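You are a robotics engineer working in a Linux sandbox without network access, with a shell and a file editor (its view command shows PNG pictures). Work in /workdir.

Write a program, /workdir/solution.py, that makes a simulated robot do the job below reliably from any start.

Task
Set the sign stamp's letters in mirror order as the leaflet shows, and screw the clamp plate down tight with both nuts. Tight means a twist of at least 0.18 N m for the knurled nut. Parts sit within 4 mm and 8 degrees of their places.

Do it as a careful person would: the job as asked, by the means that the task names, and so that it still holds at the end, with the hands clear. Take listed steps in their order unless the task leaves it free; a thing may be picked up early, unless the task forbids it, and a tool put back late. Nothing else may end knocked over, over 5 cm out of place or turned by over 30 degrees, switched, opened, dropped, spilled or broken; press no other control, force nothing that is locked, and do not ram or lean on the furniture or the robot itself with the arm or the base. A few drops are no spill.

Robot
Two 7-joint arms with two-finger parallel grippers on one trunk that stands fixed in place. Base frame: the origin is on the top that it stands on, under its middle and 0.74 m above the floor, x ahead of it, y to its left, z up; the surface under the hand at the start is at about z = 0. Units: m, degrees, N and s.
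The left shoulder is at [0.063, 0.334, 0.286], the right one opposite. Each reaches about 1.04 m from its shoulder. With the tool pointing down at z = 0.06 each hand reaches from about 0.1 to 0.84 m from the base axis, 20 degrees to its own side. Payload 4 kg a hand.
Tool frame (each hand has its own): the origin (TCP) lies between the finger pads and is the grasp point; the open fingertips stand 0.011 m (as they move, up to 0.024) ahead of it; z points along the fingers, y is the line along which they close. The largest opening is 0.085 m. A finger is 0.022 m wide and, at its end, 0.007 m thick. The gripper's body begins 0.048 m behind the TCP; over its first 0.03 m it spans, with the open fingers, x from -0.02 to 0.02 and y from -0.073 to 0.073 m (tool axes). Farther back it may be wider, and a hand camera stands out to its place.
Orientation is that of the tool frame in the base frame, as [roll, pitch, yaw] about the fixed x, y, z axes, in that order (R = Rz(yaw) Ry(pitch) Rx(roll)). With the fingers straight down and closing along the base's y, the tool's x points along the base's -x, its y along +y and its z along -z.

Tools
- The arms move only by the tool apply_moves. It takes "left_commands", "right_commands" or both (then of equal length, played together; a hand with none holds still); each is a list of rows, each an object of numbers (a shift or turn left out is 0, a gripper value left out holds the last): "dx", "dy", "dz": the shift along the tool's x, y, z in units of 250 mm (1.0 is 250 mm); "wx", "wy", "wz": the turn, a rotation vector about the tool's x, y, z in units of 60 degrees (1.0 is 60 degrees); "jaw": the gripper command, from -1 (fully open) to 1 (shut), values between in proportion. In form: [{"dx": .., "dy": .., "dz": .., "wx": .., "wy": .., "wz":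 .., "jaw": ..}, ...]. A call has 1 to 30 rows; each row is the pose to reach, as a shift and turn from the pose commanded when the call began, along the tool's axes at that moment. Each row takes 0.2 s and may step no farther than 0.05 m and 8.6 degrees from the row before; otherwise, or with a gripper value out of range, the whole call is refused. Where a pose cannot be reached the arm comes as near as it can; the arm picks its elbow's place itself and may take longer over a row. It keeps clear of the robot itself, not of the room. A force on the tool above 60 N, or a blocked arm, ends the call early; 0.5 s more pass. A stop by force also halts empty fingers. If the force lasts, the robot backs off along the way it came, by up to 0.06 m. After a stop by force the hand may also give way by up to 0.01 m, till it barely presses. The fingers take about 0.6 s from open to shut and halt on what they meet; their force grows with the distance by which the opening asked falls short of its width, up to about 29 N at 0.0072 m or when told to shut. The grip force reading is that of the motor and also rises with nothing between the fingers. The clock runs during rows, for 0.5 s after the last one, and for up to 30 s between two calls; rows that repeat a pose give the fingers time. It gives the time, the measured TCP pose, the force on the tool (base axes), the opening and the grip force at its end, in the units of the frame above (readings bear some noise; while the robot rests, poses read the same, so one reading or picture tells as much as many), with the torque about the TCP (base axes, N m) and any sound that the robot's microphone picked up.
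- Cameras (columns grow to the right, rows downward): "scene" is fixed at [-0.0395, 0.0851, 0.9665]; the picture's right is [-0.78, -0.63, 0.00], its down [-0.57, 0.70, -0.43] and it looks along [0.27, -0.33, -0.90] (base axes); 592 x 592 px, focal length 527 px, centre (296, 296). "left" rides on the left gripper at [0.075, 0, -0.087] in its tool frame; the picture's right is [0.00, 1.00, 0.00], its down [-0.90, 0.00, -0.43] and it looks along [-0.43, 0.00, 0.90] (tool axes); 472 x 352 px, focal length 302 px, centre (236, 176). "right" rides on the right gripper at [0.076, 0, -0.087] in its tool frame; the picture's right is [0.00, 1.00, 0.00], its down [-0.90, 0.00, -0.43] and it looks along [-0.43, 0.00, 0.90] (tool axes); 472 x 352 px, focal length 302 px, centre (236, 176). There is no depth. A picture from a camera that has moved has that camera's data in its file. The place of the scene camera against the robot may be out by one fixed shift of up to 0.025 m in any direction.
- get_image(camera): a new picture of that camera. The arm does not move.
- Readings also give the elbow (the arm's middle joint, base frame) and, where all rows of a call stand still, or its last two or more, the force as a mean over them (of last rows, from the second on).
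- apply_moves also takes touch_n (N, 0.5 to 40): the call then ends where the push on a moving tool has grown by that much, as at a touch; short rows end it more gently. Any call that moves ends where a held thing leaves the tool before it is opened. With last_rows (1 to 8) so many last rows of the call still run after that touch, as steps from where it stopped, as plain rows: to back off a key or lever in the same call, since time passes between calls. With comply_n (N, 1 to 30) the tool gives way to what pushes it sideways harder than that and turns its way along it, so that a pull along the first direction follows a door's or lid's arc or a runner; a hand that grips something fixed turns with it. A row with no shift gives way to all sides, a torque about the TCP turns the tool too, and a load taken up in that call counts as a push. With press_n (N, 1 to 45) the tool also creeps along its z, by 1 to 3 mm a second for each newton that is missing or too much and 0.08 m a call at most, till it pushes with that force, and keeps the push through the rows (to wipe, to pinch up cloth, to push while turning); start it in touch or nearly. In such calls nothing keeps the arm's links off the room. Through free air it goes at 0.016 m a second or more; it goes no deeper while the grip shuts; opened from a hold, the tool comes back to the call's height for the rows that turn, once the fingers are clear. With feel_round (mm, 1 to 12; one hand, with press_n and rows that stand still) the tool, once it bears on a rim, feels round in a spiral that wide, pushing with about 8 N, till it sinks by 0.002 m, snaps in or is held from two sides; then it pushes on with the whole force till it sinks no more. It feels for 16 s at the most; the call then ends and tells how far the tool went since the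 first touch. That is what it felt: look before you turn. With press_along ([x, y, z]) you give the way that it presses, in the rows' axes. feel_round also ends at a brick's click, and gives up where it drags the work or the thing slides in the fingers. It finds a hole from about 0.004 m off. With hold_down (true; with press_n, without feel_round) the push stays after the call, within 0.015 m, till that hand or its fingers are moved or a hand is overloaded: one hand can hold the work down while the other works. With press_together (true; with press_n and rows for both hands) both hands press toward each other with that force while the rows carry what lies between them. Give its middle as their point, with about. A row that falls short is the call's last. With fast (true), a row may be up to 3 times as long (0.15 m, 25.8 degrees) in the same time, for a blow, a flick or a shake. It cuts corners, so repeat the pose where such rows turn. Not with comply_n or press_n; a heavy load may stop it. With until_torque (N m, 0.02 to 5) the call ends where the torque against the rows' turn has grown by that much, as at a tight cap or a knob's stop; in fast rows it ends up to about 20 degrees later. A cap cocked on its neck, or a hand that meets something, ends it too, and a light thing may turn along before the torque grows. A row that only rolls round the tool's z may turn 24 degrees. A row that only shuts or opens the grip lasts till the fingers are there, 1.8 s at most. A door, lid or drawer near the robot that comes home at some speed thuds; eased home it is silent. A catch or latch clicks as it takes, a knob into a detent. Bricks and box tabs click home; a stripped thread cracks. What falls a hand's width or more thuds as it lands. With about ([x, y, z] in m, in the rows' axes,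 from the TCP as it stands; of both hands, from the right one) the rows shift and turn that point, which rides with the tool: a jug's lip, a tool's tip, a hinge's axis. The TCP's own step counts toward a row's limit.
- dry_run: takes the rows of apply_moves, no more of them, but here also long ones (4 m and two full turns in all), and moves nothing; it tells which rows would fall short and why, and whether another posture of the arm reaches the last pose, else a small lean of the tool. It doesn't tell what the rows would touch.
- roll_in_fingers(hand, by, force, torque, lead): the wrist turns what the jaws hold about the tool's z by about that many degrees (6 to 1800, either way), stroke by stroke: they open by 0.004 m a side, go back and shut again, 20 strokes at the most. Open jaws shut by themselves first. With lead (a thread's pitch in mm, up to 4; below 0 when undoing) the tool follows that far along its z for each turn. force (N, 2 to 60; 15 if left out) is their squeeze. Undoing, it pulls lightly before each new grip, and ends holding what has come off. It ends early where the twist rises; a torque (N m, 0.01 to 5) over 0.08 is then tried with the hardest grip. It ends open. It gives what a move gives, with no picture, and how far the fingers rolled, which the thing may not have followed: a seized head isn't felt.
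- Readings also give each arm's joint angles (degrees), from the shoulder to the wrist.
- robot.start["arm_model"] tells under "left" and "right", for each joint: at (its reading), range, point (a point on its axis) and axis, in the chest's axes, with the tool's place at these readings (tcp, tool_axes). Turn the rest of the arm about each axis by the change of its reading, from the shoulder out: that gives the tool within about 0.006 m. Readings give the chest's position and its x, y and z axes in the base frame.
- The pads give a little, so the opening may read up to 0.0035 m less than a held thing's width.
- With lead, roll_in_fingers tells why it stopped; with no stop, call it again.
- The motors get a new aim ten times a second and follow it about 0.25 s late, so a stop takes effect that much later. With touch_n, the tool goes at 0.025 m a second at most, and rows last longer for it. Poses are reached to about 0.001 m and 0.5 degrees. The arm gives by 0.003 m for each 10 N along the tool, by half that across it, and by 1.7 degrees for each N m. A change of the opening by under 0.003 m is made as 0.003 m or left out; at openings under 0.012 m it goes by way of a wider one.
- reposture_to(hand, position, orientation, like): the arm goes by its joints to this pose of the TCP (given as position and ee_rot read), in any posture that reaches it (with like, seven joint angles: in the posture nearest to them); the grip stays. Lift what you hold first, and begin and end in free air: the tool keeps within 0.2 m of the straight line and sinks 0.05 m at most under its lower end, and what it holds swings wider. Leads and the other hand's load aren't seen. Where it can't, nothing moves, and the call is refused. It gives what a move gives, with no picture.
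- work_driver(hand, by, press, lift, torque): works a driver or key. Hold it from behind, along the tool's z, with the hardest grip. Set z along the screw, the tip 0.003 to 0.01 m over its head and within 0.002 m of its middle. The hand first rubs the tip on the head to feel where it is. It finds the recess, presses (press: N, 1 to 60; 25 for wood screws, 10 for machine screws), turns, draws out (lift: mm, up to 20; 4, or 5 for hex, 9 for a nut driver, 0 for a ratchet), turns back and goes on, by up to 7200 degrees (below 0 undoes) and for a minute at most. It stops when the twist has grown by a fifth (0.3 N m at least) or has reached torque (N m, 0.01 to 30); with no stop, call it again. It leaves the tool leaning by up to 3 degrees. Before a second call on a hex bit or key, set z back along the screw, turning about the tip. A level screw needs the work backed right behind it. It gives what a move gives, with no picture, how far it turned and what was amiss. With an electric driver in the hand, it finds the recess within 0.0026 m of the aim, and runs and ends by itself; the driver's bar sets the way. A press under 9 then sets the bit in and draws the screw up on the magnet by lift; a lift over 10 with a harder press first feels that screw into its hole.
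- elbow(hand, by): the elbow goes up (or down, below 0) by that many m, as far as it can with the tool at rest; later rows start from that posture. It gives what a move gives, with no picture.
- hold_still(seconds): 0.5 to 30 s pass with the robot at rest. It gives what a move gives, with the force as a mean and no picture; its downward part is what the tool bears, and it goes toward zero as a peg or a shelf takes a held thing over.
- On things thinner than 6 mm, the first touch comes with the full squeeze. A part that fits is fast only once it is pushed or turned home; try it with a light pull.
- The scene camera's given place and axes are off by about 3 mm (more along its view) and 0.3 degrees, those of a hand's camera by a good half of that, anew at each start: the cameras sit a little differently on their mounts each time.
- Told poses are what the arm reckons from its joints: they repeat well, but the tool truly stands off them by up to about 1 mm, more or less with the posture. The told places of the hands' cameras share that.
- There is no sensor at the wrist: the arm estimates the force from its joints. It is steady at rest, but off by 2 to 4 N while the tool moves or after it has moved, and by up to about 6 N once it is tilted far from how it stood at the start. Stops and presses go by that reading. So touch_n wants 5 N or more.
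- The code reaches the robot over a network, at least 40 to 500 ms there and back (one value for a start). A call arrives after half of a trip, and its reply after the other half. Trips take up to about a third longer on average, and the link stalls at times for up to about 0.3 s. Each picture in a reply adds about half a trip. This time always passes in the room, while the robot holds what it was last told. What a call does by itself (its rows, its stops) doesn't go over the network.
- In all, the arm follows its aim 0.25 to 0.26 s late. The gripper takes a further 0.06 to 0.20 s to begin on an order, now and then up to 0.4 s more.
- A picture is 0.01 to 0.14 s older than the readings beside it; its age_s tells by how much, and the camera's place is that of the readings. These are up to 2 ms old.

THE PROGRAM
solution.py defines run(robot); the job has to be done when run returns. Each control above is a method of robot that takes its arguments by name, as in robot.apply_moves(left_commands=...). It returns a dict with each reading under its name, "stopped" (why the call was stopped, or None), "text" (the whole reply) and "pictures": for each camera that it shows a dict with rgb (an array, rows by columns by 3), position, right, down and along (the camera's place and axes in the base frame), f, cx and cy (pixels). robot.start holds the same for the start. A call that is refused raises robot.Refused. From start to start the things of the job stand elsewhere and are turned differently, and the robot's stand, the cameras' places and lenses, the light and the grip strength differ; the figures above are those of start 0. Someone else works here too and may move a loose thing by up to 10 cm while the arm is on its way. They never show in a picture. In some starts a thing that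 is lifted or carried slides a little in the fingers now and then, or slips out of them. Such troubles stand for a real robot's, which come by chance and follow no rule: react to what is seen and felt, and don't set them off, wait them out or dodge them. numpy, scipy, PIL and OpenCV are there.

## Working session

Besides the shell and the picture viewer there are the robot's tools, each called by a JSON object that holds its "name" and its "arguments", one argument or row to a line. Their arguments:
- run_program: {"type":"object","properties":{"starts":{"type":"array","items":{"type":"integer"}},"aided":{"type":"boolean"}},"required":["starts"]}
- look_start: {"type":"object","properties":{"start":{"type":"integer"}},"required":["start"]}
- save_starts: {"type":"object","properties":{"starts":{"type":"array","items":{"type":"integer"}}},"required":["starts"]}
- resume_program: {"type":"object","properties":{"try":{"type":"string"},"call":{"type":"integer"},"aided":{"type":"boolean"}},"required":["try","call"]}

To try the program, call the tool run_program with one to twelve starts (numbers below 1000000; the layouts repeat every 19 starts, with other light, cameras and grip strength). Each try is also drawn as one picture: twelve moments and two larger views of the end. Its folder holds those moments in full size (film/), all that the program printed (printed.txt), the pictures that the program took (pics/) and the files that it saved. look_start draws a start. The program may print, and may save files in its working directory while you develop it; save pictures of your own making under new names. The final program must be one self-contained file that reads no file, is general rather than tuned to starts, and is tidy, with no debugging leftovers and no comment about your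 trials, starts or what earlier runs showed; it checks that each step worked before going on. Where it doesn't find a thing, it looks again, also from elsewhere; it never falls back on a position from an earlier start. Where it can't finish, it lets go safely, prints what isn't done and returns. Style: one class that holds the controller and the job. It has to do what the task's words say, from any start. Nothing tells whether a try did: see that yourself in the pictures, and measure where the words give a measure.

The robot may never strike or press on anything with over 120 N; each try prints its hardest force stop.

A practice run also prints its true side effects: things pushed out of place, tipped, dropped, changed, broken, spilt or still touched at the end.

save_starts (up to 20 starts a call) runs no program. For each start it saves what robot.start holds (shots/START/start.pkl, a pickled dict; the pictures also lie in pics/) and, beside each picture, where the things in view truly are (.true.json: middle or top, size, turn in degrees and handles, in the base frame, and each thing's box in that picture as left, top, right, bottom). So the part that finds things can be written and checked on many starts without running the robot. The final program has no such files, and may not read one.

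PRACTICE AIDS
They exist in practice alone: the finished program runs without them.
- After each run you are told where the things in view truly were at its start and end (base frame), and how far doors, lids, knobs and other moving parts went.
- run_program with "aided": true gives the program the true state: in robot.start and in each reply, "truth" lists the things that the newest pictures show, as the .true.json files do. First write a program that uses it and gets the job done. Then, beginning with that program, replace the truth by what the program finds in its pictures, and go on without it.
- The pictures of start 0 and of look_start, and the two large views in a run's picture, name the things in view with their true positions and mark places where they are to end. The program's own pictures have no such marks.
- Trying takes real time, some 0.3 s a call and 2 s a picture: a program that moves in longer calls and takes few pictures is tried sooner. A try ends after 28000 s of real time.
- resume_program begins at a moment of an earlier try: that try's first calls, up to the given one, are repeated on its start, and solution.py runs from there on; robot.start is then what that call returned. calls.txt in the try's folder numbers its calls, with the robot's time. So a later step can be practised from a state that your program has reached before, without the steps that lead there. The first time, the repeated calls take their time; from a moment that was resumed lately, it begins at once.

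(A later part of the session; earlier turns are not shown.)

```bash
cd /workdir && cat src/40_grasp.py; cat dev/dbg.py; cat dev/lg.sh; cat dev/v.py
```

```text
    # ---------------------------------------------------------------- taking things and putting them down

    @staticmethod
    def grip(height, spin, aside=0.0):
        """An upright thing's pose in the tool frame when the middle of the pads lies at this height on it."""
        return inv(shift(aside, 0, height) @ turn("z", spin) @ DOWN @ shift(z=-PAD))

    def fitting_grips(self, thing):
        """The grips in which a thing can go to its place on the bed."""
        if thing.kind == "nut":
            return [self.grip(0.0145, spin) for spin in range(0, 360, 30)]
        if thing.kind == "stamp":
            return [self.grip(0.029, spin, aside=0.004) for spin in (0, 180)]
        return [self.grip(0.001 * (thing.pose[2, 3] < 0.004), spin) for spin in (0, 180)]

    def any_grips(self, thing):
        """Grips on a stamp or nut however it lies: along a level axis, leaning or not, with the fingers clear of its floor."""
        kind, pose = thing.kind, thing.pose
        floor = pose[2, 3] - self.settled(kind, pose)[2, 3]
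        clearances = (0.0015, 0.008) if kind == "stamp" and floor > 0.005 else (0.0015,)
        for (axis, height), side, lean in itertools.product(AXES[kind], (1, -1), (0, 20, -20, 35, -35, 48, -48)):
            across, over_foot = side * pose[:3, :3] @ axis, kind == "stamp" and axis[1] and pose[2, 2] < -0.3
            if abs(across[2]) < 0.5 and not over_foot:
                ahead, tool = unit(across * across[2] - [0, 0, 1]), shift(*pose[:3, 3] + height * pose[:3, 2])
                tool[:3, :3] = np.c_[np.cross(across, ahead), across, ahead]
                tool = tool @ turn("y", lean) @ shift(z=-PAD)
                lowest = self.lowest_finger(tool, self.width(kind, inv(tool) @ pose))
                for rise in {max(floor + clearance - lowest, 0) for clearance in clearances}:
                    yield inv(shift(*ahead * rise / ahead[2]) @ tool) @ pose

    @staticmethod
    def width(kind, grip):
        """How wide a thing is between the pads."""
        if kind == "stamp":
            return (STAMP_WIDTH, STAMP_DEPTH, STAMP_TOP)[abs(grip[1, :3]).argmax()]
        return PLATE_WIDTH if kind == "plate" else 2 * NUT_RADIUS - 0.001

    @staticmethod
    def awry(kind, pose):
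        """How many quarter turns a part lies from upright; a nut has no upside."""
        return round(min(lean_of(pose), 180 - lean_of(pose) if kind == "nut" else 180) / 90)

    def resting(self, kind, grip):
        """The most upright lie in which a part in this grip can be put down, high enough for the fingers to clear the table."""
        lies = [turn("x", angle) for angle in (0, 180, 90, -90)] + [turn("y", angle) for angle in (90, -90)]
        lie = self.settled(kind, min(lies, key=lambda lie: (max(lean_of(lie @ inv(grip) @ DOWN), 54), self.awry(kind, lie))))
        return shift(z=max(0.001 - self.lowest_finger(lie @ inv(grip), self.width(kind, grip)), 0)) @ lie

    def room(self, hand, pose, back, balls, ignore):
        """The least gap on a straight move between a tool pose and another; negative if the arm cannot make it."""
        poses = self.line(back, pose, 0.012)
        return self.gaps(hand, poses, balls, ignore).min() if self.attainable(hand, np.array([back, *poses])) else -1.0

    def ways(self, thing, slot=None):
        """The ways of taking a thing, each with its cost; with a slot, only those that get it there."""
        kind, on_bed = thing.kind, [self.bed, *self.known(state=("set",))]
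        flips = (0, 180) if slot and thing.glyph in SAME_UPSIDE_DOWN else (0,)
        grips = self.fitting_grips(thing) if slot or kind == "plate" else self.any_grips(thing)
        ignore = [thing, *self.known("rest", ("fixed",))] if kind == "plate" else [thing]
        for hand, flip, grip in itertools.product(sorted(self.calibrated), flips, grips):
            grasp = thing.pose @ turn("z", flip) @ inv(grip)
            hover, opening = grasp @ shift(z=-HOVER[kind]), min(self.width(kind, grip) + 0.014, FULL_OPENING)
            if any(hand == barred[0] and self.alike(hover, barred[1]) for barred in self.barred):
                continue
            balls = self.hand_balls(opening)
            gap = self.room(hand, grasp, hover, balls, ignore)
            if slot and kind != "nut" and gap > 0:
                goal = self.bed.pose @ slot.place @ inv(grip)
                gap = min(gap, self.room(hand, goal, shift(z=0.07) @ goal, balls, [thing, *on_bed]))
            if gap > (0.002 if slot and kind != "plate" else 0.0):
                step, awry = to_vector(inv(self.tool(hand)) @ hover), self.awry(kind, self.resting(kind, grip))
                cost = norm(step[:3]) + norm(step[3:]) / 600 + 0.3 * (hand in self.parked) + 0.1 * self.cramped(hand)
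                cost += lean_of(grasp @ DOWN) / 100 + 0.3 * (grasp[2, 0] < -0.1) + 100 * max(0.008 - gap, 0) + 1.5 * awry
                cost += 2 * (kind == "nut" and self.cramped(hand)) - 1.2 * self.in_view(hand, thing, hover)
                yield SimpleNamespace(thing=thing, hand=hand, grip=grip, flip=flip, grasp=grasp, hover=hover,
                                      opening=opening, awry=awry, direct=slot is not None, cost=cost)

    @staticmethod
    def alike(first, second):
        step = to_vector(inv(first) @ second)
        return norm(step[:3]) < 0.012 and norm(step[3:]) < 16

    def in_view(self, hand, thing, hover):
        """Whether the hand stands at this hover and has just seen the thing from there."""
        return self.latest is not None and thing.seen_in == self.latest.number and self.alike(self.tool(hand), hover)

    def holds(self, hand):
        """Whether the hand still has its load; a lost one is struck off, to be sought again."""
        load = self.held[hand]
        if load is not None and abs(self.opening(hand) - self.width(load.kind, load.grip)) > 0.006:
            self.forget(load)
            self.held[hand] = None
        return self.held[hand] is not None

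    def take(self, way):
        """Goes down from the hover, shuts the fingers on the thing and comes back with it."""
        hand, thing = way.hand, way.thing
        self.straight(hand, way.grasp @ shift(z=-0.04), opening=way.opening)
        self.straight(hand, way.grasp, stride=0.004, touch_n=TOUCH + 2)
        if norm(self.tool(hand)[:3, 3] - way.grasp[:3, 3]) < 0.004:
            thing.grip = way.grip.copy()
            thing.grip[[0, 2], 3] = (inv(self.tool(hand)) @ thing.pose)[[0, 2], 3]
            self.set_jaw(hand, 0.0)
            thing.state, thing.hand, self.held[hand] = "held", hand, thing
            if self.holds(hand):
                self.lift(hand, 0.012, stride=0.006)
            else:
                self.set_jaw(hand, way.opening)
        else:
            self.forget(thing)
        self.straight(hand, way.hover, stride=0.015)
        return self.holds(hand)

    def go_for(self, things, slot=None):
        """Goes to look at the handiest of these things, or takes it if it is in view; gives the way once it is taken."""
        ways = [way for thing in things for way in self.ways(thing, slot)] or [way for thing in things for way in self.ways(thing)]
        way = min(ways, key=lambda way: way.cost, default=None)
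        if way is None:
            self.barred = []
            for thing in things:
                self.forget(thing)
            return None
        if self.in_view(way.hand, way.thing, way.hover):
            if self.take(way):
                self.barred = []
                return way
        elif self.travel(way.hand, way.hover, way.opening, way.grasp):
            if self.observe(way.hand).number == way.thing.seen_in:
                return None
            self.forget(way.thing)
        self.barred.append((way.hand, way.hover))
        return None

    def measure_grip(self, view, hand):
        """Finds from a picture how the load really sits in the fingers, where it may have slid or swung."""
        load, tool = self.held[hand], self.tool(hand)
        closing, pads = abs(load.grip[1, :3]), shift(z=PAD)
        slid, swung = (np.r_[0.002 - 0.0015 * closing, 0.3 + swing * closing] for swing in (0.2, 3))
        pose, support, _ = self.fit([view], load, tool @ load.grip, slid, (6, 4, 2.5, 1.5))
        moves = itertools.product((0, -0.005, 0.005), (0, 0.005, 0.01), (0, -10, 10, -22, 22))
        for x, z, swing in moves if support < 0.7 else [(0, 0, 0)]:
            guess = tool @ pads @ shift(x, 0, z) @ turn("y", swing) @ inv(pads) @ load.grip
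            other, its_support, _ = self.fit([view], load, guess, swung, (8, 5, 3, 2, 1.5))
            if its_support > support + 0.05:
                pose, support = other, its_support
        if support > 0.45:
            load.grip = inv(tool) @ pose
        return support > 0.45

    def lower(self, hand, pose, beyond=0.001):
        """Lowers the load to a pose till it touches; gives how far above the pose it stayed."""
        goal = pose @ inv(self.held[hand].grip)
        self.straight(hand, shift(z=-beyond) @ goal, stride=0.003, touch_n=TOUCH)
        return self.tool(hand)[2, 3] - goal[2, 3]

    def let_go(self, hand, play=0.007):
        """Opens the fingers a little and backs away along them."""
        load = self.held[hand]
        load.pose, load.state, self.held[hand] = self.pose_of(load), "loose", None
        self.set_jaw(hand, min(self.width(load.kind, load.grip) + play, FULL_OPENING))
        start = self.tool(hand)
        self.straight(hand, start @ shift(z=-0.03), stride=0.008)
        self.straight(hand, start @ shift(z=-HOVER[load.kind]))

    def serves(self, thing, slot):
        """Whether a thing could be taken on from where it lies: to its slot, or at least to a more upright lie."""
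        awry = self.awry(thing.kind, thing.pose)
        return any(way.awry < awry for way in self.ways(thing)) if awry else slot is None or any(self.ways(thing, slot))

    def clear_spots(self, hand, slot):
        """Poses for the load on the bare table, nearest first, from which it could be taken on."""
        load, here = self.held[hand], self.tool(hand)
        balls = np.vstack([self.hand_balls(self.width(load.kind, load.grip) + 0.014), self.load_balls(load.kind, load.grip)])
        lie, across = self.resting(load.kind, load.grip), turn("z", 90)
        lie = turn("z", yaw_of(here @ across) - yaw_of(lie @ inv(load.grip) @ across)) @ lie
        bare = ndimage.binary_erosion(self.seen_free[..., 0], np.ones((7, 7) if load.kind != "plate" else (13, 13)))
        spots = MAP_POINTS[::2, ::2, 0][bare[::2, ::2]] * [1, 1, 0]
        for spot in spots[np.argsort(norm(spots - here[:3, 3], axis=1) + 0.5 * norm(spots - self.bed.pose[:3, 3], axis=1))]:
            if self.lonely(shift(*spot), 0.07):
                for spin in (0, 45, -45, 90, -90, 180):
                    pose = flat(*spot[:2], spin) @ lie
                    goal, there = pose @ inv(load.grip), SimpleNamespace(**dict(vars(load), pose=pose, state="loose"))
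                    if self.room(hand, goal, goal @ shift(z=-0.06), balls, ()) > 0.007 and self.serves(there, slot):
                        yield pose
                        break

    def lonely(self, pose, distance):
        return all(apart(pose, thing.pose) > distance for thing in self.known(state=("loose", "stray")))

    def put_aside(self, hand, slot=None):
        """Puts the load down on a clear spot of the table, as upright as the grip allows."""
        load = self.held[hand]
        for pose in itertools.islice(self.clear_spots(hand, slot), 6):
            goal = pose @ inv(load.grip)
            arrived = self.travel(hand, shift(z=0.06) @ goal, onward=goal)
            if not self.holds(hand):
                return
            if arrived:
                self.measure_grip(self.observe(hand), hand)
                if self.lonely(pose, 0.06):
                    self.straight(hand, shift(z=0.025) @ pose @ inv(load.grip))
                    self.lower(hand, pose, 0.003)
                    if self.holds(hand):
                        self.let_go(hand, 0.012)
                        if hasattr(load, "sights") or lean_of(load.pose) > 10 or self.observe(hand).number != load.seen_in:
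                            self.forget(load)
                    return
        raise RuntimeError(f"there is no clear spot for a {load.kind}")


import pickle, time, traceback
np.set_printoptions(precision=2, suppress=True, linewidth=250)
def fmt(w):
    if isinstance(w,np.ndarray): return str(w.round(4 if abs(w).max()<1 else 2).tolist()) if w.shape!=(4,4) else 'P(%.4f %.4f %.4f y%.1f l%.1f)'%(*w[:3,3],yaw_of(w),min(lean_of(w),180-lean_of(w)))
    if isinstance(w,(float,np.floating)): return '%.4g'%w
    if isinstance(w,SimpleNamespace): return 'view%d'%w.number if hasattr(w,'told') else 'way(%s %s %s)'%(w.hand,fmt(w.thing),fmt(w.grasp)) if hasattr(w,'hover') else w.name if hasattr(w,'name') else '%s:%s:%s'%(w.kind,w.glyph,w.state)
    if isinstance(w,(list,tuple)): return '['+' '.join(map(fmt,w[:6]))+']'
    return '' if callable(w) else str(w)
class Dev(SignStamp):
    def __init__(s,robot):
        s.log=open('log.txt','w'); s.depth=0; s.pics=[]; super().__init__(robot)
    def trace(s,*w):
        s.log.write('%3d %6.1f %s%s\n'%(s.robot.n,s.state['t'],' '*s.depth,' '.join(map(fmt,w)))); s.log.flush()
    def view_of(s,cam,p):
        v=super().view_of(cam,p)
        q=dict(p); q['rgb']=cv2.imencode('.png',p['rgb'])[1]
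        s.pics.append(dict(q,truth=s.robot.last_truth() if hasattr(s.robot,'last_truth') else None,hand=cam,number=v.number,state={k:x for k,x in s.state.items() if k not in('pictures','truth','text','arm_model')},mount=dict(s.mount),tint=dict(s.table_tint),things=[{k:x for k,x in vars(t).items() if k!='sights'} for t in s.things if t.state!='gone']))
        return v
    def play(s,h,poses,opening=None,**o):
        r=super().play(h,poses,opening,**o)
        if r or set(o)-{'until_torque'}: 
            e=to_vector(inv(poses[-1])@s.tool(h))*[1e3,1e3,1e3,1,1,1]
            s.trace('play',h,len(poses),o,'err',e.round(1),'F',np.array(s.state[h+'_force']),'w',s.opening(h),r or '',{k:v for k,v in s.state.items() if not k.startswith(('left','right','chest')) and k not in('t','text','pictures','stopped','truth')} or '')
        return r
    def measure_grip(s,view,h):
        g=s.held[h].grip; r=super().measure_grip(view,h); l=s.held[h]
        s.trace('grip',view,r,(to_vector(inv(g)@l.grip)*[1e3,1e3,1e3,1,1,1]).round(1),'sup',s.last); return r
    def measure_bed(s,view):
        g=s.bed.pose; r=super().measure_bed(view)
        s.trace('bed',view,r,(to_vector(inv(g)@s.bed.pose)*[1e3,1e3,1e3,1,1,1]).round(1)[[0,1,5]],'sup',s.last); return r
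    def fit(s,*a,**k):
        r=super().fit(*a,**k); s.last=r[1:]; return r
    def observe(s,h):
        v=super().observe(h); s.trace('observe',h,v,''.join(sorted((t.glyph or t.kind.lower())[0] for t in s.known())),*['STRAY %s %s n%d s%.2f f%.2f'%(t.kind,np.r_[s.middle(t.kind,t.pose).round(3),round(lean_of(t.pose))].tolist(),len(t.sights),t.support,t.filled) for t in s.known(state=('stray',))]); return v
    def calibrate(s,h):
        super().calibrate(h); s.trace('mount',h,(to_vector(s.mount[h])*[1e3,1e3,1e3,1,1,1]).round(2),s.last,s.bed and s.bed.pose)
    def raise_elbow(s,h,a):
        t=s.state['t']; j=s.state[h+'_joint angles']; T=s.tool(h); super().raise_elbow(h,a)
        if s.state['t']>t: s.trace('elbow',h,'dt',s.state['t']-t,j[2],'->',s.state[h+'_joint angles'][2],'moved',norm(s.tool(h)[:3,3]-T[:3,3]),s.state['stopped'] or '')
    def can_follow(s,h,p):
        r=super().can_follow(h,p)
        if not r: s.trace('DRY FAIL',h,s.to_polar(h,s.tool(h)),s.to_polar(h,p[-1]))
        return r
    def fly(s,h,goal,*a,**k):
        r=super().fly(h,goal,*a,**k)
        if not r: s.trace('FLY FAIL',h,goal)
        return r
def wrapped(name):
    def f(s,*a,**k):
        s.trace(name,*a); s.depth+=1
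        try: r=getattr(SignStamp,name)(s,*a,**k)
        finally: s.depth-=1
        if r is False: s.trace('FAILED',name)
        return r
    return f
for n in 'take put_aside park survey unwind reposture feel_in forget seat_stamp seat_plate seat_nut turn_down inspect look_round close_row unset withdraw'.split(): setattr(Dev,n,wrapped(n))
class Tap:
    def __init__(s,r): s.r=r; s.t=r.start.get('truth'); s.n=0; s.sounds=[]
    def last_truth(s): return s.t
    def __getattr__(s,k):
        f=getattr(s.r,k)
        if k in('start','Refused'): return f
        def g(*a,**kw):
            s.n+=1; r=f(*a,**kw); s.t=r.get('truth') or s.t
            for line in r['text'].splitlines():
                if any(w in line for w in('sound','thud','crack','click','heard')): s.job.trace('SOUND',line[:200])
            return r
        return g
def run(robot):
    robot=Tap(robot); s=robot.job=Dev(robot); c=time.process_time()
    try: s.run(); print('end t',s.state['t'],'cpu %.0f'%(time.process_time()-c))
    except Exception: s.trace(traceback.format_exc()); print(traceback.format_exc()[-600:])
    finally: pickle.dump(s.pics,open('views.pkl','wb'))
#!/bin/bash
# lg.sh RUN [from] [count] : condensed log
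grep -vE "elbow|park |stroke|touch_n.*[0-9]  $" runs/$1/log.txt | awk -v f=${2:-0} '$1>=f' | sed -E "s/stopped in row ([0-9]+) \(\w+ hand\): (.{30}).*/STOP \1 \2/" | cut -c1-${4:-170} | head -${3:-80}
import sys,pickle,cv2,numpy as np
sys.path.insert(0,'/workdir/dev')
from job import *
np.set_printoptions(precision=3,suppress=True,linewidth=200)
NS=SimpleNamespace
def load(run): 
    V=pickle.load(open(f'/workdir/runs/{run}/views.pkl','rb'))
    for v in V: v['rgb']=cv2.imdecode(v['rgb'],1)
    return V
class Fake:
    def __init__(s,st): s.start=st
def at(V,i,things=True):
    """job + view in the state of picture i"""
    v=V[i]; J=SignStamp(Fake(v['state'])); J.mount=dict(v['mount']); J.table_tint=dict(v['tint'])
    if things:
        J.things=[NS(**t) for t in v['things']]
        for t in J.things:
            if t.kind in('bed','plate','leaflet'): setattr(J,t.kind,t)
            if t.state=='held': J.held[t.hand]=t
    w=J.view_of(v['hand'],v); w.rgb=v['rgb']; return J,w
def sheet(ims,cols,name='a'):
    ims=list(ims)
    while len(ims)%cols: ims.append(ims[0]*0)
    cv2.imwrite(f'/workdir/dev/{name}.png',np.vstack([np.hstack(ims[i:i+cols]) for i in range(0,len(ims),cols)]))
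def label(im,t): im=np.ascontiguousarray(im); cv2.putText(im,str(t),(3,13),0,.45,(255,255,0),1); return im
if __name__=='__main__':
    V=load(sys.argv[1]); sc=float(sys.argv[4])
    sheet([label(cv2.resize(V[i]['rgb'][...,::-1],(int(472*sc),int(352*sc)),interpolation=cv2.INTER_CUBIC),i) for i in eval(sys.argv[2])],int(sys.argv[3]))
```

```bash
cd /workdir && cat src/50_job.py
```

```text
    # ---------------------------------------------------------------- checking the bed

    def measure_bed(self, view):
        """Finds the bed in a picture, near where it stood or else anywhere; gives whether it did."""
        others = self.opaque(self.known(state=("held", "stray", "loose")))
        pose, support, count = self.fit([view], self.bed, self.bed.pose, level(0.002, 1), others=others)
        if support < 0.85:
            found, bar = self.best_place(view, "bed")[1], support + 0.08
            found = found @ turn("z", 180 * (abs(wrap(yaw_of(found) - yaw_of(self.bed.pose))) > 90))
            for guess, x, y in itertools.product((self.bed.pose, found), (0, -0.005, 0.005), (0, -0.005, 0.005)):
                other = self.fit([view], self.bed, guess @ shift(x, y), level(0.003, 2), (6, 4, 2, 1.5), others)
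                if other[1] > max(bar, support) and other[2] > max(0.6 * count * (guess is not found), 80):
                    pose, support, count = other
        self.last = support, count
        if support > 0.55 and count > 40:
            self.bed.pose = pose
        return support > 0.55 and count > 40

    def sits(self, views, part):
        """Whether pictures show a set part in its slot, or None if they show too little of it. A nut may stand high on its stud."""
        place, is_nut = self.pose_of(part), part.kind == "nut"
        others = self.opaque([other for other in self.known(state=("set", "stray", "loose")) if other is not part])
        spread = [0.002, 0.001, 0.002 if len(views) > 1 else 0.0005, 1.5, 1.5, 2]
        rises = (0, 0.005) if is_nut or len(views) > 1 else (0,)
        fits = [self.fit(views, part, place @ shift(z=rise), spread, (6, 4, 2, 1.5), others) for rise in rises]
        pose, support, count = max(fits, key=lambda fit: fit[1])
        off, top = to_vector(inv(place) @ pose), carry(pose, np.c_[circle(0.008, 8), np.full(8, 2 * MIDDLE[part.kind] + 0.001)])
        showing = [view for view in views if self.in_sight(view, top, others).all()]
        like = max((self.likeness(view, part.glyph, pose) for view in showing), default=0) if part.glyph else 1
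        self.trace("sits", part.kind, part.glyph, len(views), len(showing), support, count, like, (off * [1e3, 1e3, 1e3, 1, 1, 1]).round(1))
        if count < 25 or not (showing or part.kind == "plate"):
            return None
        if is_nut and off[2] > 0.002 and len(views) > 1:
            part.tight = False
        return bool(support > 0.5 and like > 0.6 and np.all(abs(off) < [0.005, 0.003, 0.01 if is_nut else 0.003, 5, 5, 6]))

    def check_set(self, hand, part, slot):
        """Notes a part that was let go as set in a slot, and looks whether it sits there. After a nut, both nuts are due to be tried."""
        part.state, part.slot = "set", slot
        for nut in self.known("nut", ("set",)):
            nut.tight = False
        view = self.look(hand)
        last_stamp = part.kind == "stamp" and not self.open_slots("stamp")
        self.unchecked |= not (self.measure_bed(view) and self.sits([view], part)) or last_stamp

    def inspect(self):
        """Looks over the bed from several sides; what is not in its slot is struck off, to be sought and set again."""
        covered = self.known("plate", ("set",))
        doubted, views = [part for part in self.known(state=("set",)) if not (covered and part.kind == "stamp")], []
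        verdicts = [None] * len(doubted)
        for hand in itertools.islice(self.overlook(self.bed.pose), 4):
            view, before = self.look(hand), self.bed.pose
            if self.measure_bed(view):
                for earlier in views:
                    earlier.told = self.bed.pose @ inv(before) @ earlier.told
                views.append(view)
                for k, part in enumerate(doubted if len(views) > 1 else ()):
                    verdict = verdicts[k] or self.sits(views[-2:], part)
                    verdicts[k] = verdicts[k] if verdict is None else verdict
            if len(views) == 3 or (len(views) == 2 and all(verdicts)):
                break
        if not views:
            self.search(lambda: self.latest is not None and self.measure_bed(self.latest), "the type bed")
            return
        for part, verdict in zip(doubted, verdicts):
            if verdict is False:
                self.unset(part)
        self.unchecked = False

    def unset(self, part):
        """Strikes off a part that is not in its slot; the stamps after it in its row have to come out too."""
        x, y, _ = part.slot.place[:3, 3]
        for later in self.known("stamp", ("set",)):
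            if part.kind == "stamp" and later.slot.place[1, 3] == y and later.slot.place[0, 3] > x:
                later.pose, later.state = self.pose_of(later), "loose"
        self.forget(part)

    # ---------------------------------------------------------------- setting the parts

    def bring(self, hand, place, height, aside=0.0):
        """Carries the load to just above its place on the bed, and measures both from there."""
        load = self.held[hand]
        for _ in range(4):
            goal = self.bed.pose @ place @ inv(load.grip)
            arrived = self.travel(hand, self.bed.pose @ shift(0, aside, height) @ place @ inv(load.grip), onward=goal)
            if not self.holds(hand):
                return False
            if arrived:
                view = self.look(hand)
                if not self.measure_grip(view, hand):
                    return False
                if not self.measure_bed(view):
                    self.unchecked = True
                    return False
                if self.alike(self.bed.pose @ place @ inv(load.grip), goal):
                    return self.holds(hand)
        return False

    def hold_at(self, hand, place, height, **options):
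        """Takes the load straight to a height over a place on the bed."""
        self.straight(hand, shift(z=height) @ self.bed.pose @ place @ inv(self.held[hand].grip), **options)

    def height_over(self, hand, place):
        return (inv(self.bed.pose @ place) @ self.pose_of(self.held[hand]))[2, 3]

    def feel_in(self, hand, width):
        """Feels round with the load, which bears on a rim, till it sinks."""
        self.play(hand, [self.aim[hand]] * 2, press_n=8.0, feel_round=width)

    def seat_stamp(self, hand, slot):
        """Lowers the held stamp into its row beside the last one, slides it up to that, and lets go."""
        stamp = self.held[hand]
        for stray in (0, 0.0007, -0.0007):
            place = shift(slot.slide + stray) @ slot.place
            if not self.bring(hand, place, 0.052):
                return False
            if stray:
                self.close_row(hand, slot)
            self.hold_at(hand, place, 0.012 if stray else 0.042, stride=0.005)
            if 0.0025 < self.lower(hand, self.bed.pose @ place) < 0.021 and self.holds(hand):
                self.feel_in(hand, 2)
            if not self.holds(hand):
                return False
            above = self.height_over(hand, place)
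            if above < 0.0025:
                along = (inv(self.pose_of(stamp)) @ self.bed.pose @ slot.place)[0, 3] * (slot.slide > 0)
                slide = self.bed.pose[:3, 0] * along + [0, 0, max(0.0004 - above, 0)]
                self.straight(hand, shift(*slide) @ self.tool(hand), stride=0.001, touch_n=TOUCH)
                return self.holds(hand)
            self.lift(hand, 0.052 - above, stride=0.01)
            if not self.holds(hand):
                return False
        return False

    def close_row(self, hand, slot):
        """Pushes the stamps of a row together with the held one, whose foot stays above the rim."""
        touching = shift(slot.slide - ROW_GAP) @ slot.place
        self.hold_at(hand, shift(0.01) @ touching, 0.052)
        self.hold_at(hand, shift(0.01) @ touching, 0.012, stride=0.004, touch_n=TOUCH)
        self.hold_at(hand, touching, 0.012, stride=0.002, touch_n=TOUCH)

    def seat_plate(self, hand, slot):
        """Lowers the held plate over the stamps and the studs."""
        for _ in range(3):
            side = np.sign(carry(inv(self.bed.pose), [self.tool(hand)[:3, 3]])[0, 1] + 1e-9)
            if not self.bring(hand, slot.place, 0.075, 0.07 * side):
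                return False
            self.hold_at(hand, slot.place, 0.065)
            if self.holds(hand):
                self.hold_at(hand, slot.place, 0.036, stride=0.008)
            if self.holds(hand):
                self.lower(hand, self.bed.pose @ slot.place)
            for _ in range(2):
                if self.holds(hand) and self.height_over(hand, slot.place) > 0.0025:
                    self.feel_in(hand, 2)
            if not self.holds(hand) or self.height_over(hand, slot.place) <= 0.0025:
                return self.holds(hand)
            self.lift(hand, 0.075 - self.height_over(hand, slot.place), stride=0.01)
            if not self.holds(hand):
                return False
        return False

    def seat_nut(self, hand, slot):
        """Sets the held nut on its stud and starts it on the thread."""
        nut = self.held[hand]
        place = slot.place @ turn("z", yaw_of(inv(self.bed.pose) @ self.station(hand, slot) @ turn("z", -60) @ nut.grip))
        for _ in range(3):
            if not self.bring(hand, place, 0.045):
                return False
            self.hold_at(hand, place, 0.018, stride=0.008)
            if self.holds(hand) and self.lower(hand, self.bed.pose @ place, -0.004) > 0.009 and self.holds(hand):
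                self.feel_in(hand, 3)
            if not self.holds(hand):
                return False
            off = (inv(self.bed.pose @ place) @ self.pose_of(nut))[:3, 3]
            self.trace("nut at", off)
            if off[2] < 0.009 and norm(off[:2]) < 0.006:
                self.roll(hand, self.aim[hand] @ turn("z", 120), press_n=5.0)
                return self.holds(hand)
            self.lift(hand, 0.04, stride=0.01)
            if not self.holds(hand):
                return False
        return False

    def station(self, hand, slot):
        """The tool's pose half way through a stroke on a nut, rolled so that the hand has the most room."""
        balls, on_bed = self.hand_balls(NUT_OPENING), [self.bed, *self.known(state=("set",))]
        over = self.bed.pose @ slot.place @ shift(z=0.003 + self.fingertip(2 * NUT_RADIUS)) @ DOWN
        polar, options = self.to_polar(hand, over), []
        for polar[3] in (0, 30, -30, 60, -60, 90, -90):
            pose = self.from_polar(hand, polar)[0]
            options.append((self.gaps(hand, pose @ turn("z", np.linspace(-80, 80, 9)), balls, on_bed).min().clip(max=0.015), pose))
        return max(options, key=lambda option: option[0])[1]

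    def roll(self, hand, pose, opening=None, **options):
        """Goes to a pose that differs mostly by a roll: all else is made good first, since a pure roll may go faster."""
        angle = yaw_of(inv(self.aim[hand]) @ pose)
        rest = angle - np.clip(angle, -6, 6)
        poses = [*self.line(self.aim[hand], pose @ turn("z", -rest), 0.008),
                 *pose @ turn("z", np.linspace(-rest, 0, int(np.ceil(abs(rest) / 22)) + 1)[1:])]
        return self.play(hand, poses, opening, **options)

    def stroke(self, hand, start):
        """Grips the nut on its stud, turns it by one stroke and lets go; gives the widths between the pads before and after."""
        self.roll(hand, start, NUT_OPENING)
        self.play(hand, [start, start], 0.0)
        before = self.opening(hand)
        if abs(before - 2 * NUT_RADIUS) < 0.005:
            self.roll(hand, start @ turn("z", STROKE), until_torque=0.9)
        after = self.opening(hand)
        self.set_jaw(hand, NUT_OPENING)
        return before, after

    def tighten(self, hand, station):
        """Turns a nut till it stands fast and the pads, at their full squeeze, ride up over its knurls; gives whether they did.

        That takes about twice the twist that is asked for. A stroke begins on the flats where the last one ended,
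        and its length brings the pads onto a ridge if the nut does not follow.
        """
        angle, rises = -STROKE / 2, 0
        for count in range(28):
            before, after = self.stroke(hand, station @ turn("z", angle))
            self.trace("stroke", count, angle, before * 1e3, after * 1e3, ((self.tool(hand) - station)[:3, 3] * 1e3).round(1), self.state[hand + "_joint angles"][2])
            rises += after - before > 0.0009
            if rises == 2 or abs(after - 2 * NUT_RADIUS) > 0.005:
                break
            angle += STROKE + KNURL / 4 * (after > 2 * NUT_RADIUS - 0.0014)
            angle = (angle + (STROKE + KNURL) / 2) % KNURL - (STROKE + KNURL) / 2
        return rises == 2

    def turn_down(self, nut):
        """Goes down over a nut that sits on its stud, and tightens it."""
        hand, slot = nut.hand, nut.slot
        self.count_try(slot)
        grasp = self.station(hand, slot) @ turn("z", -STROKE / 2)
        if self.travel(hand, shift(z=HOVER["nut"]) @ grasp, NUT_OPENING + 0.006, grasp) and self.measure_bed(self.look(hand)):
            station = self.station(hand, slot)
            grasp = station @ turn("z", -STROKE / 2)
            self.straight(hand, shift(z=0.03) @ grasp)
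            self.straight(hand, grasp, stride=0.004, touch_n=TOUCH + 2)
            nut.tight = norm(self.tool(hand)[:3, 3] - grasp[:3, 3]) < 0.003 and self.tighten(hand, station)
            self.lift(hand, HOVER["nut"], stride=0.015)
        self.unchecked |= not nut.tight or (not self.open_slots() and all(nut.tight for nut in self.known("nut", ("set",))))

    # ---------------------------------------------------------------- the job

    @staticmethod
    def places():
        """The slots on the bed in the order in which they are filled. The stamps of a row, but for the last, are slid together."""
        for y, glyphs in ROWS:
            for index, glyph in enumerate(glyphs):
                slide = ROW_GAP * (index < len(glyphs) - 1)
                place = shift((index + 0.5) * STAMP_WIDTH - POCKET_LENGTH / 2 + ROW_GAP - slide, y, POCKET_FLOOR)
                name = f"the {glyph} stamp of the {'upper' if y > 0 else 'lower'} row"
                yield SimpleNamespace(kind="stamp", glyph=glyph, name=name, place=place, slide=slide, tries=0)
        yield SimpleNamespace(kind="plate", glyph=None, name="the clamp plate", place=shift(z=PLATE_ON_BED), tries=0)
        for x, side in ((-STUD_X, "left"), (STUD_X, "right")):
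            yield SimpleNamespace(kind="nut", glyph=None, name=f"the {side} nut", place=shift(x, 0, NUT_SEAT), tries=0)

    def open_slots(self, kind=None):
        taken = [part.slot for part in self.known(state=("set",))]
        return [slot for slot in self.slots if kind in (None, slot.kind) and not any(slot is one for one in taken)]

    @staticmethod
    def count_try(slot):
        slot.tries += 1
        if slot.tries > 8:
            raise RuntimeError(f"{slot.name} does not go home")

    def in_the_way(self):
        """The things that have to be put down properly before the job goes on, as far as they can be taken."""
        strays = self.known(state=("stray",)) + [thing for thing in self.known() if thing.kind != "plate" and thing.pose[2, 3] > 0.005]
        free = [thing for thing in strays if any(self.ways(thing))]
        beside = [thing for thing in self.known() if thing.kind != "plate" and any(apart(thing.pose, stray.pose) < 0.06 for stray in strays)]
        return free or [thing for thing in beside if any(self.ways(thing))]

    def fill(self, slot):
        """Takes the next step towards getting a part into a slot."""
        self.search(lambda: self.known(slot.kind, glyph=slot.glyph) or self.in_the_way(), slot.name)
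        things = self.known(slot.kind, glyph=slot.glyph)
        if slot.kind == "plate" and things and abs(wrap(yaw_of(self.plate.pose) - yaw_of(self.bed.pose))) > 90:
            self.plate.pose = self.plate.pose @ turn("z", 180)
        way = self.go_for(things, slot)
        if way is None:
            return
        self.count_try(slot)
        seat = {"stamp": self.seat_stamp, "plate": self.seat_plate, "nut": self.seat_nut}[slot.kind]
        if way.direct and seat(way.hand, slot):
            self.let_go(way.hand, 0.01 if slot.kind == "nut" else 0.007)
            self.check_set(way.hand, way.thing, slot)
        elif self.holds(way.hand):
            self.put_aside(way.hand, slot)

    def do_job(self):
        """Does, again and again, the first thing that is still to be done."""
        self.get_ready()
        for _ in range(160):
            slack, open_slots = [nut for nut in self.known("nut", ("set",)) if not nut.tight], self.open_slots()
            if self.spill is not None:
                self.look_round()
            elif self.unchecked:
                self.inspect()
            elif strays := self.in_the_way():
                if way := self.go_for(strays):
                    self.unchecked |= apart(way.grasp, self.bed.pose) < 0.13
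                    self.put_aside(way.hand)
            elif slack:
                self.turn_down(max(slack, key=lambda nut: nut.slot.place[0, 3]))
            elif open_slots:
                self.fill(open_slots[0])
            else:
                return
        raise RuntimeError("too much went wrong")

    def withdraw(self):
        """Puts down what a hand still holds, and takes both hands clear of the work."""
        for hand in SIDE:
            with contextlib.suppress(RuntimeError, self.robot.Refused):
                if self.holds(hand):
                    self.put_aside(hand)
            with contextlib.suppress(self.robot.Refused):
                if self.holds(hand):
                    self.lift(hand, -self.tool(hand)[2, 3], stride=0.004, touch_n=TOUCH)
                    self.let_go(hand)
                if hand not in self.parked:
                    self.park(hand)

    def run(self):
        try:
            self.do_job()
        except (RuntimeError, self.robot.Refused) as trouble:
            undone = [f"{slot.name} is not in place" for slot in self.open_slots()]
            undone += [f"{nut.slot.name} is not tight" for nut in self.known("nut", ("set",)) if not nut.tight]
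            print(f"Not done, since {trouble}: {'; '.join(undone) or 'the last check is missing'}.")
        else:
            print("Done: the letters are set, the plate is on and both nuts are tight.")
        self.withdraw()

    def trace(self, *words):
        pass


def run(robot):
    SignStamp(robot).run()
```

```bash
cd /workdir && bash dev/lg.sh 023_start4 275 140 210
```

```text
275  436.9 put_aside right the daisy stamp of the lower row
279  447.9  observe right view51 nnp
279  447.9  grip view51 True [0.1, 0.3, -1.3, 0.1, 0.0, 0.0] sup [0.8842 56]
281  452.3  play right 10 {'touch_n': 6.0} err [0.6, -0.2, -2.2, -0.2, 0.1, 0.2] F [0.9, 0.0, 2.9] w 0.0196 STOP 10 the force on the tool changed 
285  456.0  observe right view52 dnnp
288  460.3 DRY FAIL left [15.16, 0.31, 0.34, 99.84, -0.03, 0.2] [-73.55, 0.7, 0.04, 146.26, 0.0, -0.0]
289  460.3 DRY FAIL left [15.16, 0.31, 0.34, 99.84, -0.03, 0.2] [-73.55, 0.7, 0.04, 146.26, 0.0, -0.0]
289  460.3 unwind left
291  462.0  reposture left P(0.3582 0.4108 0.3400 y115.0 l0.0)
293  465.8 DRY FAIL left [15.17, 0.31, 0.34, 99.93, -0.02, 0.1] [-73.55, 0.7, 0.04, 146.26, 0.0, -0.0]
294  465.8 DRY FAIL left [15.17, 0.31, 0.34, 99.93, -0.02, 0.1] [-73.55, 0.7, 0.04, 146.26, 0.0, -0.0]
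294  465.8 FLY FAIL left P(0.2578 -0.3398 0.1010 y72.7 l0.0)
299  471.5 observe right view53 dnnp
302  475.8 DRY FAIL left [15.04, 0.31, 0.34, 100.06, -0.02, 0.1] [-73.55, 0.7, 0.04, -34.06, -0.0, 0.0]
303  475.8 DRY FAIL left [15.04, 0.31, 0.34, 100.06, -0.02, 0.1] [-73.55, 0.7, 0.04, -34.06, -0.0, 0.0]
303  475.8 unwind left
305  477.5  reposture left P(0.3584 0.4102 0.3400 y115.0 l0.0)
308  490.3 play left 29 {} err [-196.2, -72.1, -22.3, -2.4, 44.1, -24.5] F [-2.7, 1.0, -0.7] w 0.036 STOP 29 the arm was blocked; the comma
308  490.3 FLY FAIL left P(0.2579 -0.3402 0.1010 y-107.6 l0.0)
308  490.3 unwind left
310  491.3  DRY FAIL left [-39.49, 0.46, 0.12, -42.38, -37.29, -22.96] [-39.49, 0.31, 0.34, -42.37, -0.0, 0.0]
311  491.3  DRY FAIL left [-39.49, 0.46, 0.12, -42.38, -37.29, -22.96] [-39.49, 0.31, 0.34, -42.37, -0.0, 0.0]
313  492.7  DRY FAIL left [-39.51, 0.46, 0.12, -42.33, -37.21, -22.91] [-39.49, 0.31, 0.34, 0.0, -0.0, 0.0]
314  492.7  DRY FAIL left [-39.51, 0.46, 0.12, -42.33, -37.21, -22.91] [-39.49, 0.31, 0.34, 0.0, -0.0, 0.0]
316  494.1  DRY FAIL left [-39.49, 0.46, 0.12, -42.37, -37.28, -22.97] [-39.49, 0.31, 0.34, 100.0, 0.0, -0.0]
317  494.1  DRY FAIL left [-39.49, 0.46, 0.12, -42.37, -37.28, -22.97] [-39.49, 0.31, 0.34, 100.0, 0.0, -0.0]
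319  495.5  DRY FAIL left [-39.51, 0.46, 0.12, -42.33, -37.21, -22.91] [-39.49, 0.31, 0.34, -100.0, 0.0, 0.0]
320  495.5  DRY FAIL left [-39.51, 0.46, 0.12, -42.33, -37.21, -22.91] [-39.49, 0.31, 0.34, -100.0, 0.0, 0.0]
325  504.6  reposture left P(0.3592 0.2527 0.3400 y-56.9 l0.0)
329  513.6 observe left view54 dnnp
329  513.6 take way(left stamp:daisy:loose P(0.2563 -0.3408 0.0403 y-107.8 l20.0))
331  517.8  play left 10 {'touch_n': 8.0} err [0.2, 0.4, -0.5, -0.2, -0.2, 0.1] F [-3.2, 1.8, 1.4] w 0.036  {'stops so far': 1}
334  521.6 put_aside left the daisy stamp of the lower row
337  523.1  observe left view55 nnp
337  523.1  grip view55 True [0.7, 0.2, -1.1, -0.0, 0.3, -0.0] sup [0.8806 67]
339  527.3  play left 10 {'touch_n': 6.0} err [0.9, -0.2, -1.8, -0.1, 0.1, -0.1] F [-2.4, 1.6, 4.6] w 0.022  {'stops so far': 1}
343  531.0  observe left view56 dnnp
346  533.1 observe left view57 dnnp
346  533.1 take way(left stamp:daisy:loose P(0.2573 -0.2658 0.0410 y-108.5 l0.0))
348  537.0  play left 10 {'touch_n': 8.0} err [0.2, -0.3, -0.3, -0.1, 0.2, 0.3] F [0.4, 0.6, 2.8] w 0.0367  {'stops so far': 1}
351  540.9 seat_stamp left the daisy stamp of the lower row
354  547.2  grip view58 True [3.5, -0.7, -1.4, 0.1, 0.0, 0.0] sup [0.2071 117]
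354  547.2  bed view58 True [0.0, -1.0, -0.2] sup [0.7539 210]
356  553.5  play left 15 {'touch_n': 6.0} err [-0.4, 0.3, 0.5, 0.0, -0.2, -0.1] F [-1.2, 0.6, 1.9] w 0.022  {'stops so far': 1}
357  554.6  play left 2 {'touch_n': 6.0} err [0.1, -0.2, 0.5, -0.1, -0.1, 0.0] F [-0.5, 1.1, 1.6] w 0.022  {'stops so far': 1}
361  558.7 bed view59 True [0.0, 0.1, 0.1] sup [0.8402 229]
361  558.7 sits stamp daisy 1 1 0.9315 83 0.9489 [-1.8, 0.5, -0.0, 1.1, -0.6, 0.1]
361  558.7 inspect
365  564.0  bed view60 True [-0.1, -0.4, -0.0] sup [0.8984 279]
368  568.3  bed view61 True [0.3, 0.3, -0.0] sup [0.9293 311]
368  568.3  sits stamp I 2 2 0.8813 138 0.9771 [-0.4, -0.0, -0.4, -0.1, 0.3, -0.0]
368  568.3  sits stamp daisy 2 2 0.882 174 0.9713 [0.2, -0.3, -0.9, -0.1, -0.5, 0.6]
368  568.3  sits stamp P 2 2 0.8653 235 0.9788 [1.3, -0.6, -0.3, -0.1, 0.3, -0.2]
368  568.3  sits stamp A 2 2 0.7863 238 0.9805 [0.4, -0.0, -0.2, 0.4, -0.7, -0.2]
368  568.3  sits stamp F 2 2 0.8217 244 0.9767 [-0.1, -0.0, -0.3, -0.1, 0.1, -0.7]
368  568.3  sits stamp R 2 2 0.8904 229 0.9756 [0.2, -0.6, -0.4, -0.4, -0.3, 0.2]
368  568.3  sits stamp I 2 2 0.8122 161 0.9778 [-0.3, -0.1, 0.2, 0.2, 0.4, -0.2]
368  568.3  sits stamp N 2 2 0.8377 248 0.9842 [0.2, -0.1, -0.3, -0.2, -0.4, 0.5]
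368  568.3  sits stamp S 2 2 0.8836 254 0.9776 [1.7, 0.1, 0.0, -0.3, -0.4, -0.3]
368  568.3  sits stamp G 2 2 0.8893 238 0.9773 [-0.3, -0.1, -0.5, -0.5, 0.6, -0.2]
368  568.3  sits stamp R 2 2 0.7956 248 0.9779 [0.5, 0.2, -0.1, 0.3, -0.8, -0.1]
368  568.3  sits stamp daisy 2 2 0.8574 198 0.9642 [-1.5, -0.4, -0.5, -0.5, 0.1, -1.2]
371  571.2 observe left view62 nnp
371  571.2 take way(left plate:None:loose P(0.4135 -0.0315 0.0260 y-75.6 l0.0))
373  575.6  play left 10 {'touch_n': 8.0} err [0.3, 0.2, -0.3, 0.0, -0.0, 0.3] F [-1.8, 1.2, 0.6] w 0.0851  {'stops so far': 1}
376  580.4 seat_plate left the clamp plate
379  582.0  grip view63 True [-0.6, -0.7, 0.1, -0.1, 0.2, 0.0] sup [0.8994 272]
379  582.0  bed view63 True [0.1, -0.1, 0.1] sup [0.7759 222]
382  587.7  play left 13 {'touch_n': 6.0} err [-0.1, -0.0, -28.9, -0.1, -0.2, -0.1] F [-2.2, -0.2, 0.0] w 0.0819 STOP 5 the force on the tool changed 
382  587.7  feel_in left 2
383  592.8   play left 2 {'press_n': 8.0, 'feel_round': 2} err [-0.9, 0.0, 9.5, -1.2, -3.5, -0.3] F [-0.5, -0.4, -0.8] w 0.0819 STOP 2 it sank and bears again, or is
383  592.8  feel_in left 2
384  596.0   play left 2 {'press_n': 8.0, 'feel_round': 2} err [-0.3, 0.1, 9.1, 1.0, 1.8, -0.3] F [-1.4, 2.0, 2.3] w 0.0819 STOP 2 it sank and bears again, or is
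388  599.5  grip view64 True [-0.4, -0.3, 0.7, 0.0, 3.1, 0.0] sup [0.9357 250]
388  599.5  bed view64 True [1.1, 0.2, 0.0] sup [0.6911 216]
391  605.2  play left 13 {'touch_n': 6.0} err [2.3, -0.2, -30.0, -0.2, -0.2, 0.2] F [-1.5, 0.8, -0.7] w 0.0819 STOP 5 the force on the tool changed 
391  605.2  feel_in left 2
392  622.5   play left 2 {'press_n': 8.0, 'feel_round': 2} err [1.4, 0.4, 5.1, -0.3, -1.2, 0.7] F [-1.7, 0.3, 6.6] w 0.0819  {'the left tool went since the first touch': [-0.0003, -0.0014, -0.0035], 'stops so f
392  622.5  feel_in left 2
393  639.4   play left 2 {'press_n': 8.0, 'feel_round': 2} err [-0.8, -1.3, 0.2, -0.2, 0.1, -1.1] F [-4.5, 1.7, 8.2] w 0.0819  {'the left tool went since the first touch': [0.0012, 0.0009, -0.0003], 'stops so f
397  642.8  grip view65 True [-0.3, -0.1, 1.4, 0.0, 2.3, -0.1] sup [0.9458 242]
397  642.8  bed view65 True [1.8, -0.5, 0.0] sup [0.6906 216]
400  648.5  play left 13 {'touch_n': 6.0} err [3.1, -0.2, -29.6, -0.1, 0.2, 0.1] F [-1.0, 0.4, 0.9] w 0.0819 STOP 5 the force on the tool changed 
400  648.5  feel_in left 2
401  665.8   play left 2 {'press_n': 8.0, 'feel_round': 2} err [0.3, -0.5, 3.8, 0.1, 0.0, -0.8] F [-1.6, 2.6, 9.9] w 0.0819  {'the left tool went since the first touch': [0.0005, -0.0003, -0.0034], 'stops so fa
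401  665.8  feel_in left 2
402  682.7   play left 2 {'press_n': 8.0, 'feel_round': 2} err [-0.7, -1.0, 0.3, -0.0, 0.2, 1.1] F [-4.7, 1.1, 10.3] w 0.0819  {'the left tool went since the first touch': [0.001, 0.0009, -0.0003], 'stops so fa
403  684.6 FAILED seat_plate
403  684.6 put_aside left the clamp plate
406  686.5  observe left view66 nn
406  686.5  grip view66 True [0.1, 0.4, 0.7, -0.0, 4.4, -0.1] sup [0.9497 218]
408  690.9  play left 10 {'touch_n': 6.0} err [0.7, 0.1, -3.8, -0.0, -0.1, -0.0] F [-1.8, 0.2, 2.1] w 0.0819 STOP 10 the force on the tool changed 
412  694.8  observe left view67 nnp
415  696.8 observe left view68 nnp
415  696.8 forget plate:None:loose
415  696.8 look_round
419  703.2  observe left view69 nnp
419  703.2 inspect
422  706.1  bed view70 True [0.1, 0.1, -0.1] sup [0.6892 376]
426  712.9  bed view71 True [0.2, 0.1, -0.0] sup [0.8152 308]
426  712.9  sits stamp I 2 2 0.7543 201 0.9581 [1.1, -0.5, 2.3, 1.3, -0.8, -0.6]
426  712.9  sits stamp daisy 2 2 0.8259 201 0.9626 [-2.4, -0.3, -0.7, 0.3, -0.6, -0.2]
426  712.9  sits stamp P 2 2 0.8209 250 0.9759 [0.7, -0.2, -0.3, -0.1, -0.3, 0.5]
426  712.9  sits stamp A 2 2 0.9159 205 0.9731 [-1.0, -0.1, -0.7, 0.0, 0.7, 0.4]
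426  712.9  sits stamp F 2 2 0.837 214 0.9832 [-0.3, 0.1, -0.2, 0.0, 0.3, -0.6]
426  712.9  sits stamp R 2 2 0.8024 268 0.9701 [0.5, -0.8, -0.2, -1.0, -0.6, 0.5]
426  712.9  sits stamp I 2 2 0.8735 169 0.9738 [-0.7, -0.0, -0.3, -0.1, 0.2, -0.5]
426  712.9  sits stamp N 2 2 0.843 272 0.9723 [0.4, -0.6, -0.3, -0.9, -0.4, 0.8]
426  712.9  sits stamp S 2 2 0.8277 272 0.9708 [-1.3, 0.0, -0.7, 0.1, -0.8, 0.1]
426  712.9  sits stamp G 2 2 0.8525 256 0.9634 [0.3, -0.3, -0.6, 0.3, -0.9, 0.3]
426  712.9  sits stamp R 2 2 0.6266 223 0.04558 [-0.2, -0.1, -1.6, -0.2, 1.4, -0.6]
426  712.9  sits stamp daisy 2 2 0.8658 203 0.9719 [-1.3, 0.1, -0.9, 0.1, -0.5, -1.2]
430  720.2  bed view72 True [-0.6, 0.0, 0.0] sup [0.7382 278]
430  720.2  sits stamp R 2 2 0.6151 239 0.02901 [0.3, 0.2, -0.6, -0.2, 1.3, 0.3]
430  720.2  unset stamp:R:set
430  720.2   forget stamp:R:set
430  720.2 look_round
434  723.9  observe left view73 AFIdnnp
437  728.9  observe left view74 AFIdnnp
441  734.3  observe left view75 AFIdnnp STRAY stamp [0.242, 0.008, 0.035, 0.0] n1 s0.89 f0.90
444  739.2 observe left view76 AFIdnnp STRAY stamp [0.242, 0.008, 0.035, 0.0] n1 s0.89 f0.90
444  739.2 take way(left stamp:I:loose P(0.2434 -0.0148 0.0530 y-85.3 l0.0))
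446  744.0  play left 10 {'touch_n': 8.0} err [0.0, 0.4, -0.1, 0.1, -0.1, -0.1] F [-2.0, -1.2, 1.8] w 0.0357  {'stops so far': 1}
449  747.9 put_aside left
452  750.2  observe left view77 AFdnnp STRAY stamp [0.243, 0.008, 0.032, 1.0] n2 s0.80 f0.71
452  750.2  grip view77 True [2.1, 0.2, 0.3, 0.0, -3.3, 0.1] sup [0.4221 128]
454  755.7  play left 10 {'touch_n': 6.0} err [-0.3, -0.6, -11.2, -0.1, 0.1, 0.1] F [-1.6, 1.0, 0.2] w 0.022 STOP 8 the force on the tool changed 
458  759.4  observe left view78 AFIdnnp STRAY stamp [0.243, 0.008, 0.031, 6.0] n3 s0.81 f0.67
458  759.4 inspect
462  765.2  bed view79 True [0.7, 0.1, -0.0] sup [0.6862 308]
465  770.4  bed view80 True [-0.0, 0.1, 0.0] sup [0.8345 240]
465  770.4  sits stamp I 2 2 0.7893 192 0.9621 [-0.5, -0.6, 1.9, 1.1, 1.1, -1.1]
465  770.4  sits stamp daisy 2 2 0.9409 155 0.9706 [-2.1, -0.3, -0.5, 0.3, -1.6, 0.7]
465  770.4  sits stamp P 2 2 0.8094 246 0.9723 [-0.3, -0.8, -0.8, -1.1, 1.0, -0.0]
465  770.4  sits stamp R 2 2 0.8577 257 0.9718 [-0.7, -0.6, -0.4, -0.8, 0.8, -0.0]
465  770.4  sits stamp N 2 2 0.8619 280 0.9718 [0.3, -0.5, -0.5, -0.5, -0.6, 1.1]
465  770.4  sits stamp S 2 2 0.8616 268 0.9709 [-1.6, -0.1, -0.8, -0.2, -0.5, 0.4]
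465  770.4  sits stamp G 2 2 0.8545 257 0.9627 [0.2, -0.1, -0.8, 0.5, -1.3, 0.9]
468  774.7 observe left view81 AFIdnnp STRAY stamp [0.242, 0.008, 0.03, 2.0] n3 s0.79 f0.37
468  774.7 take way(left stamp:F:loose P(0.2470 -0.0547 0.0530 y-86.2 l0.0))
```

```bash
cd /workdir && grep -n "^308" runs/023_start4/log.txt | cut -c1-600; sed -n '305,310p' runs/023_start4/calls.txt | cut -c1-300; ls runs/023_start4 runs/023_start4/film; python dev/v.py 023_start4 "[61,63,64,65,71,72]" 3 1.3
```

```text
164:308  490.3 play left 29 {} err [-196.2, -72.1, -22.3, -2.4, 44.1, -24.5] F [-2.7, 1.0, -0.7] w 0.036 stopped in row 29 (left hand): the arm was blocked; the commanded pose is now the measured one {'stops so far': 1, 'stopped in row 29 (left hand)': 'the arm was blocked; the commanded pose is now the measured one'}
165:308  490.3 FLY FAIL left P(0.2579 -0.3402 0.1010 y-107.6 l0.0)
166:308  490.3 unwind left
305 477.5 s apply_moves
306 480.0 s reposture_to
307 480.2 s dry_run
308 490.3 s apply_moves
309 491.3 s elbow
310 491.5 s dry_run
runs/023_start4:
calls.txt
film
film.png
log.txt
pics
printed.txt
solution.py
views.pkl

runs/023_start4/film:
00_0s.png
01_53s.png
02_107s.png
03_178s.png
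04_275s.png
05_429s.png
06_719s.png
07_885s.png
08_1091s.png
09_1344s.png
10_1654s.png
11_2010s.png
```

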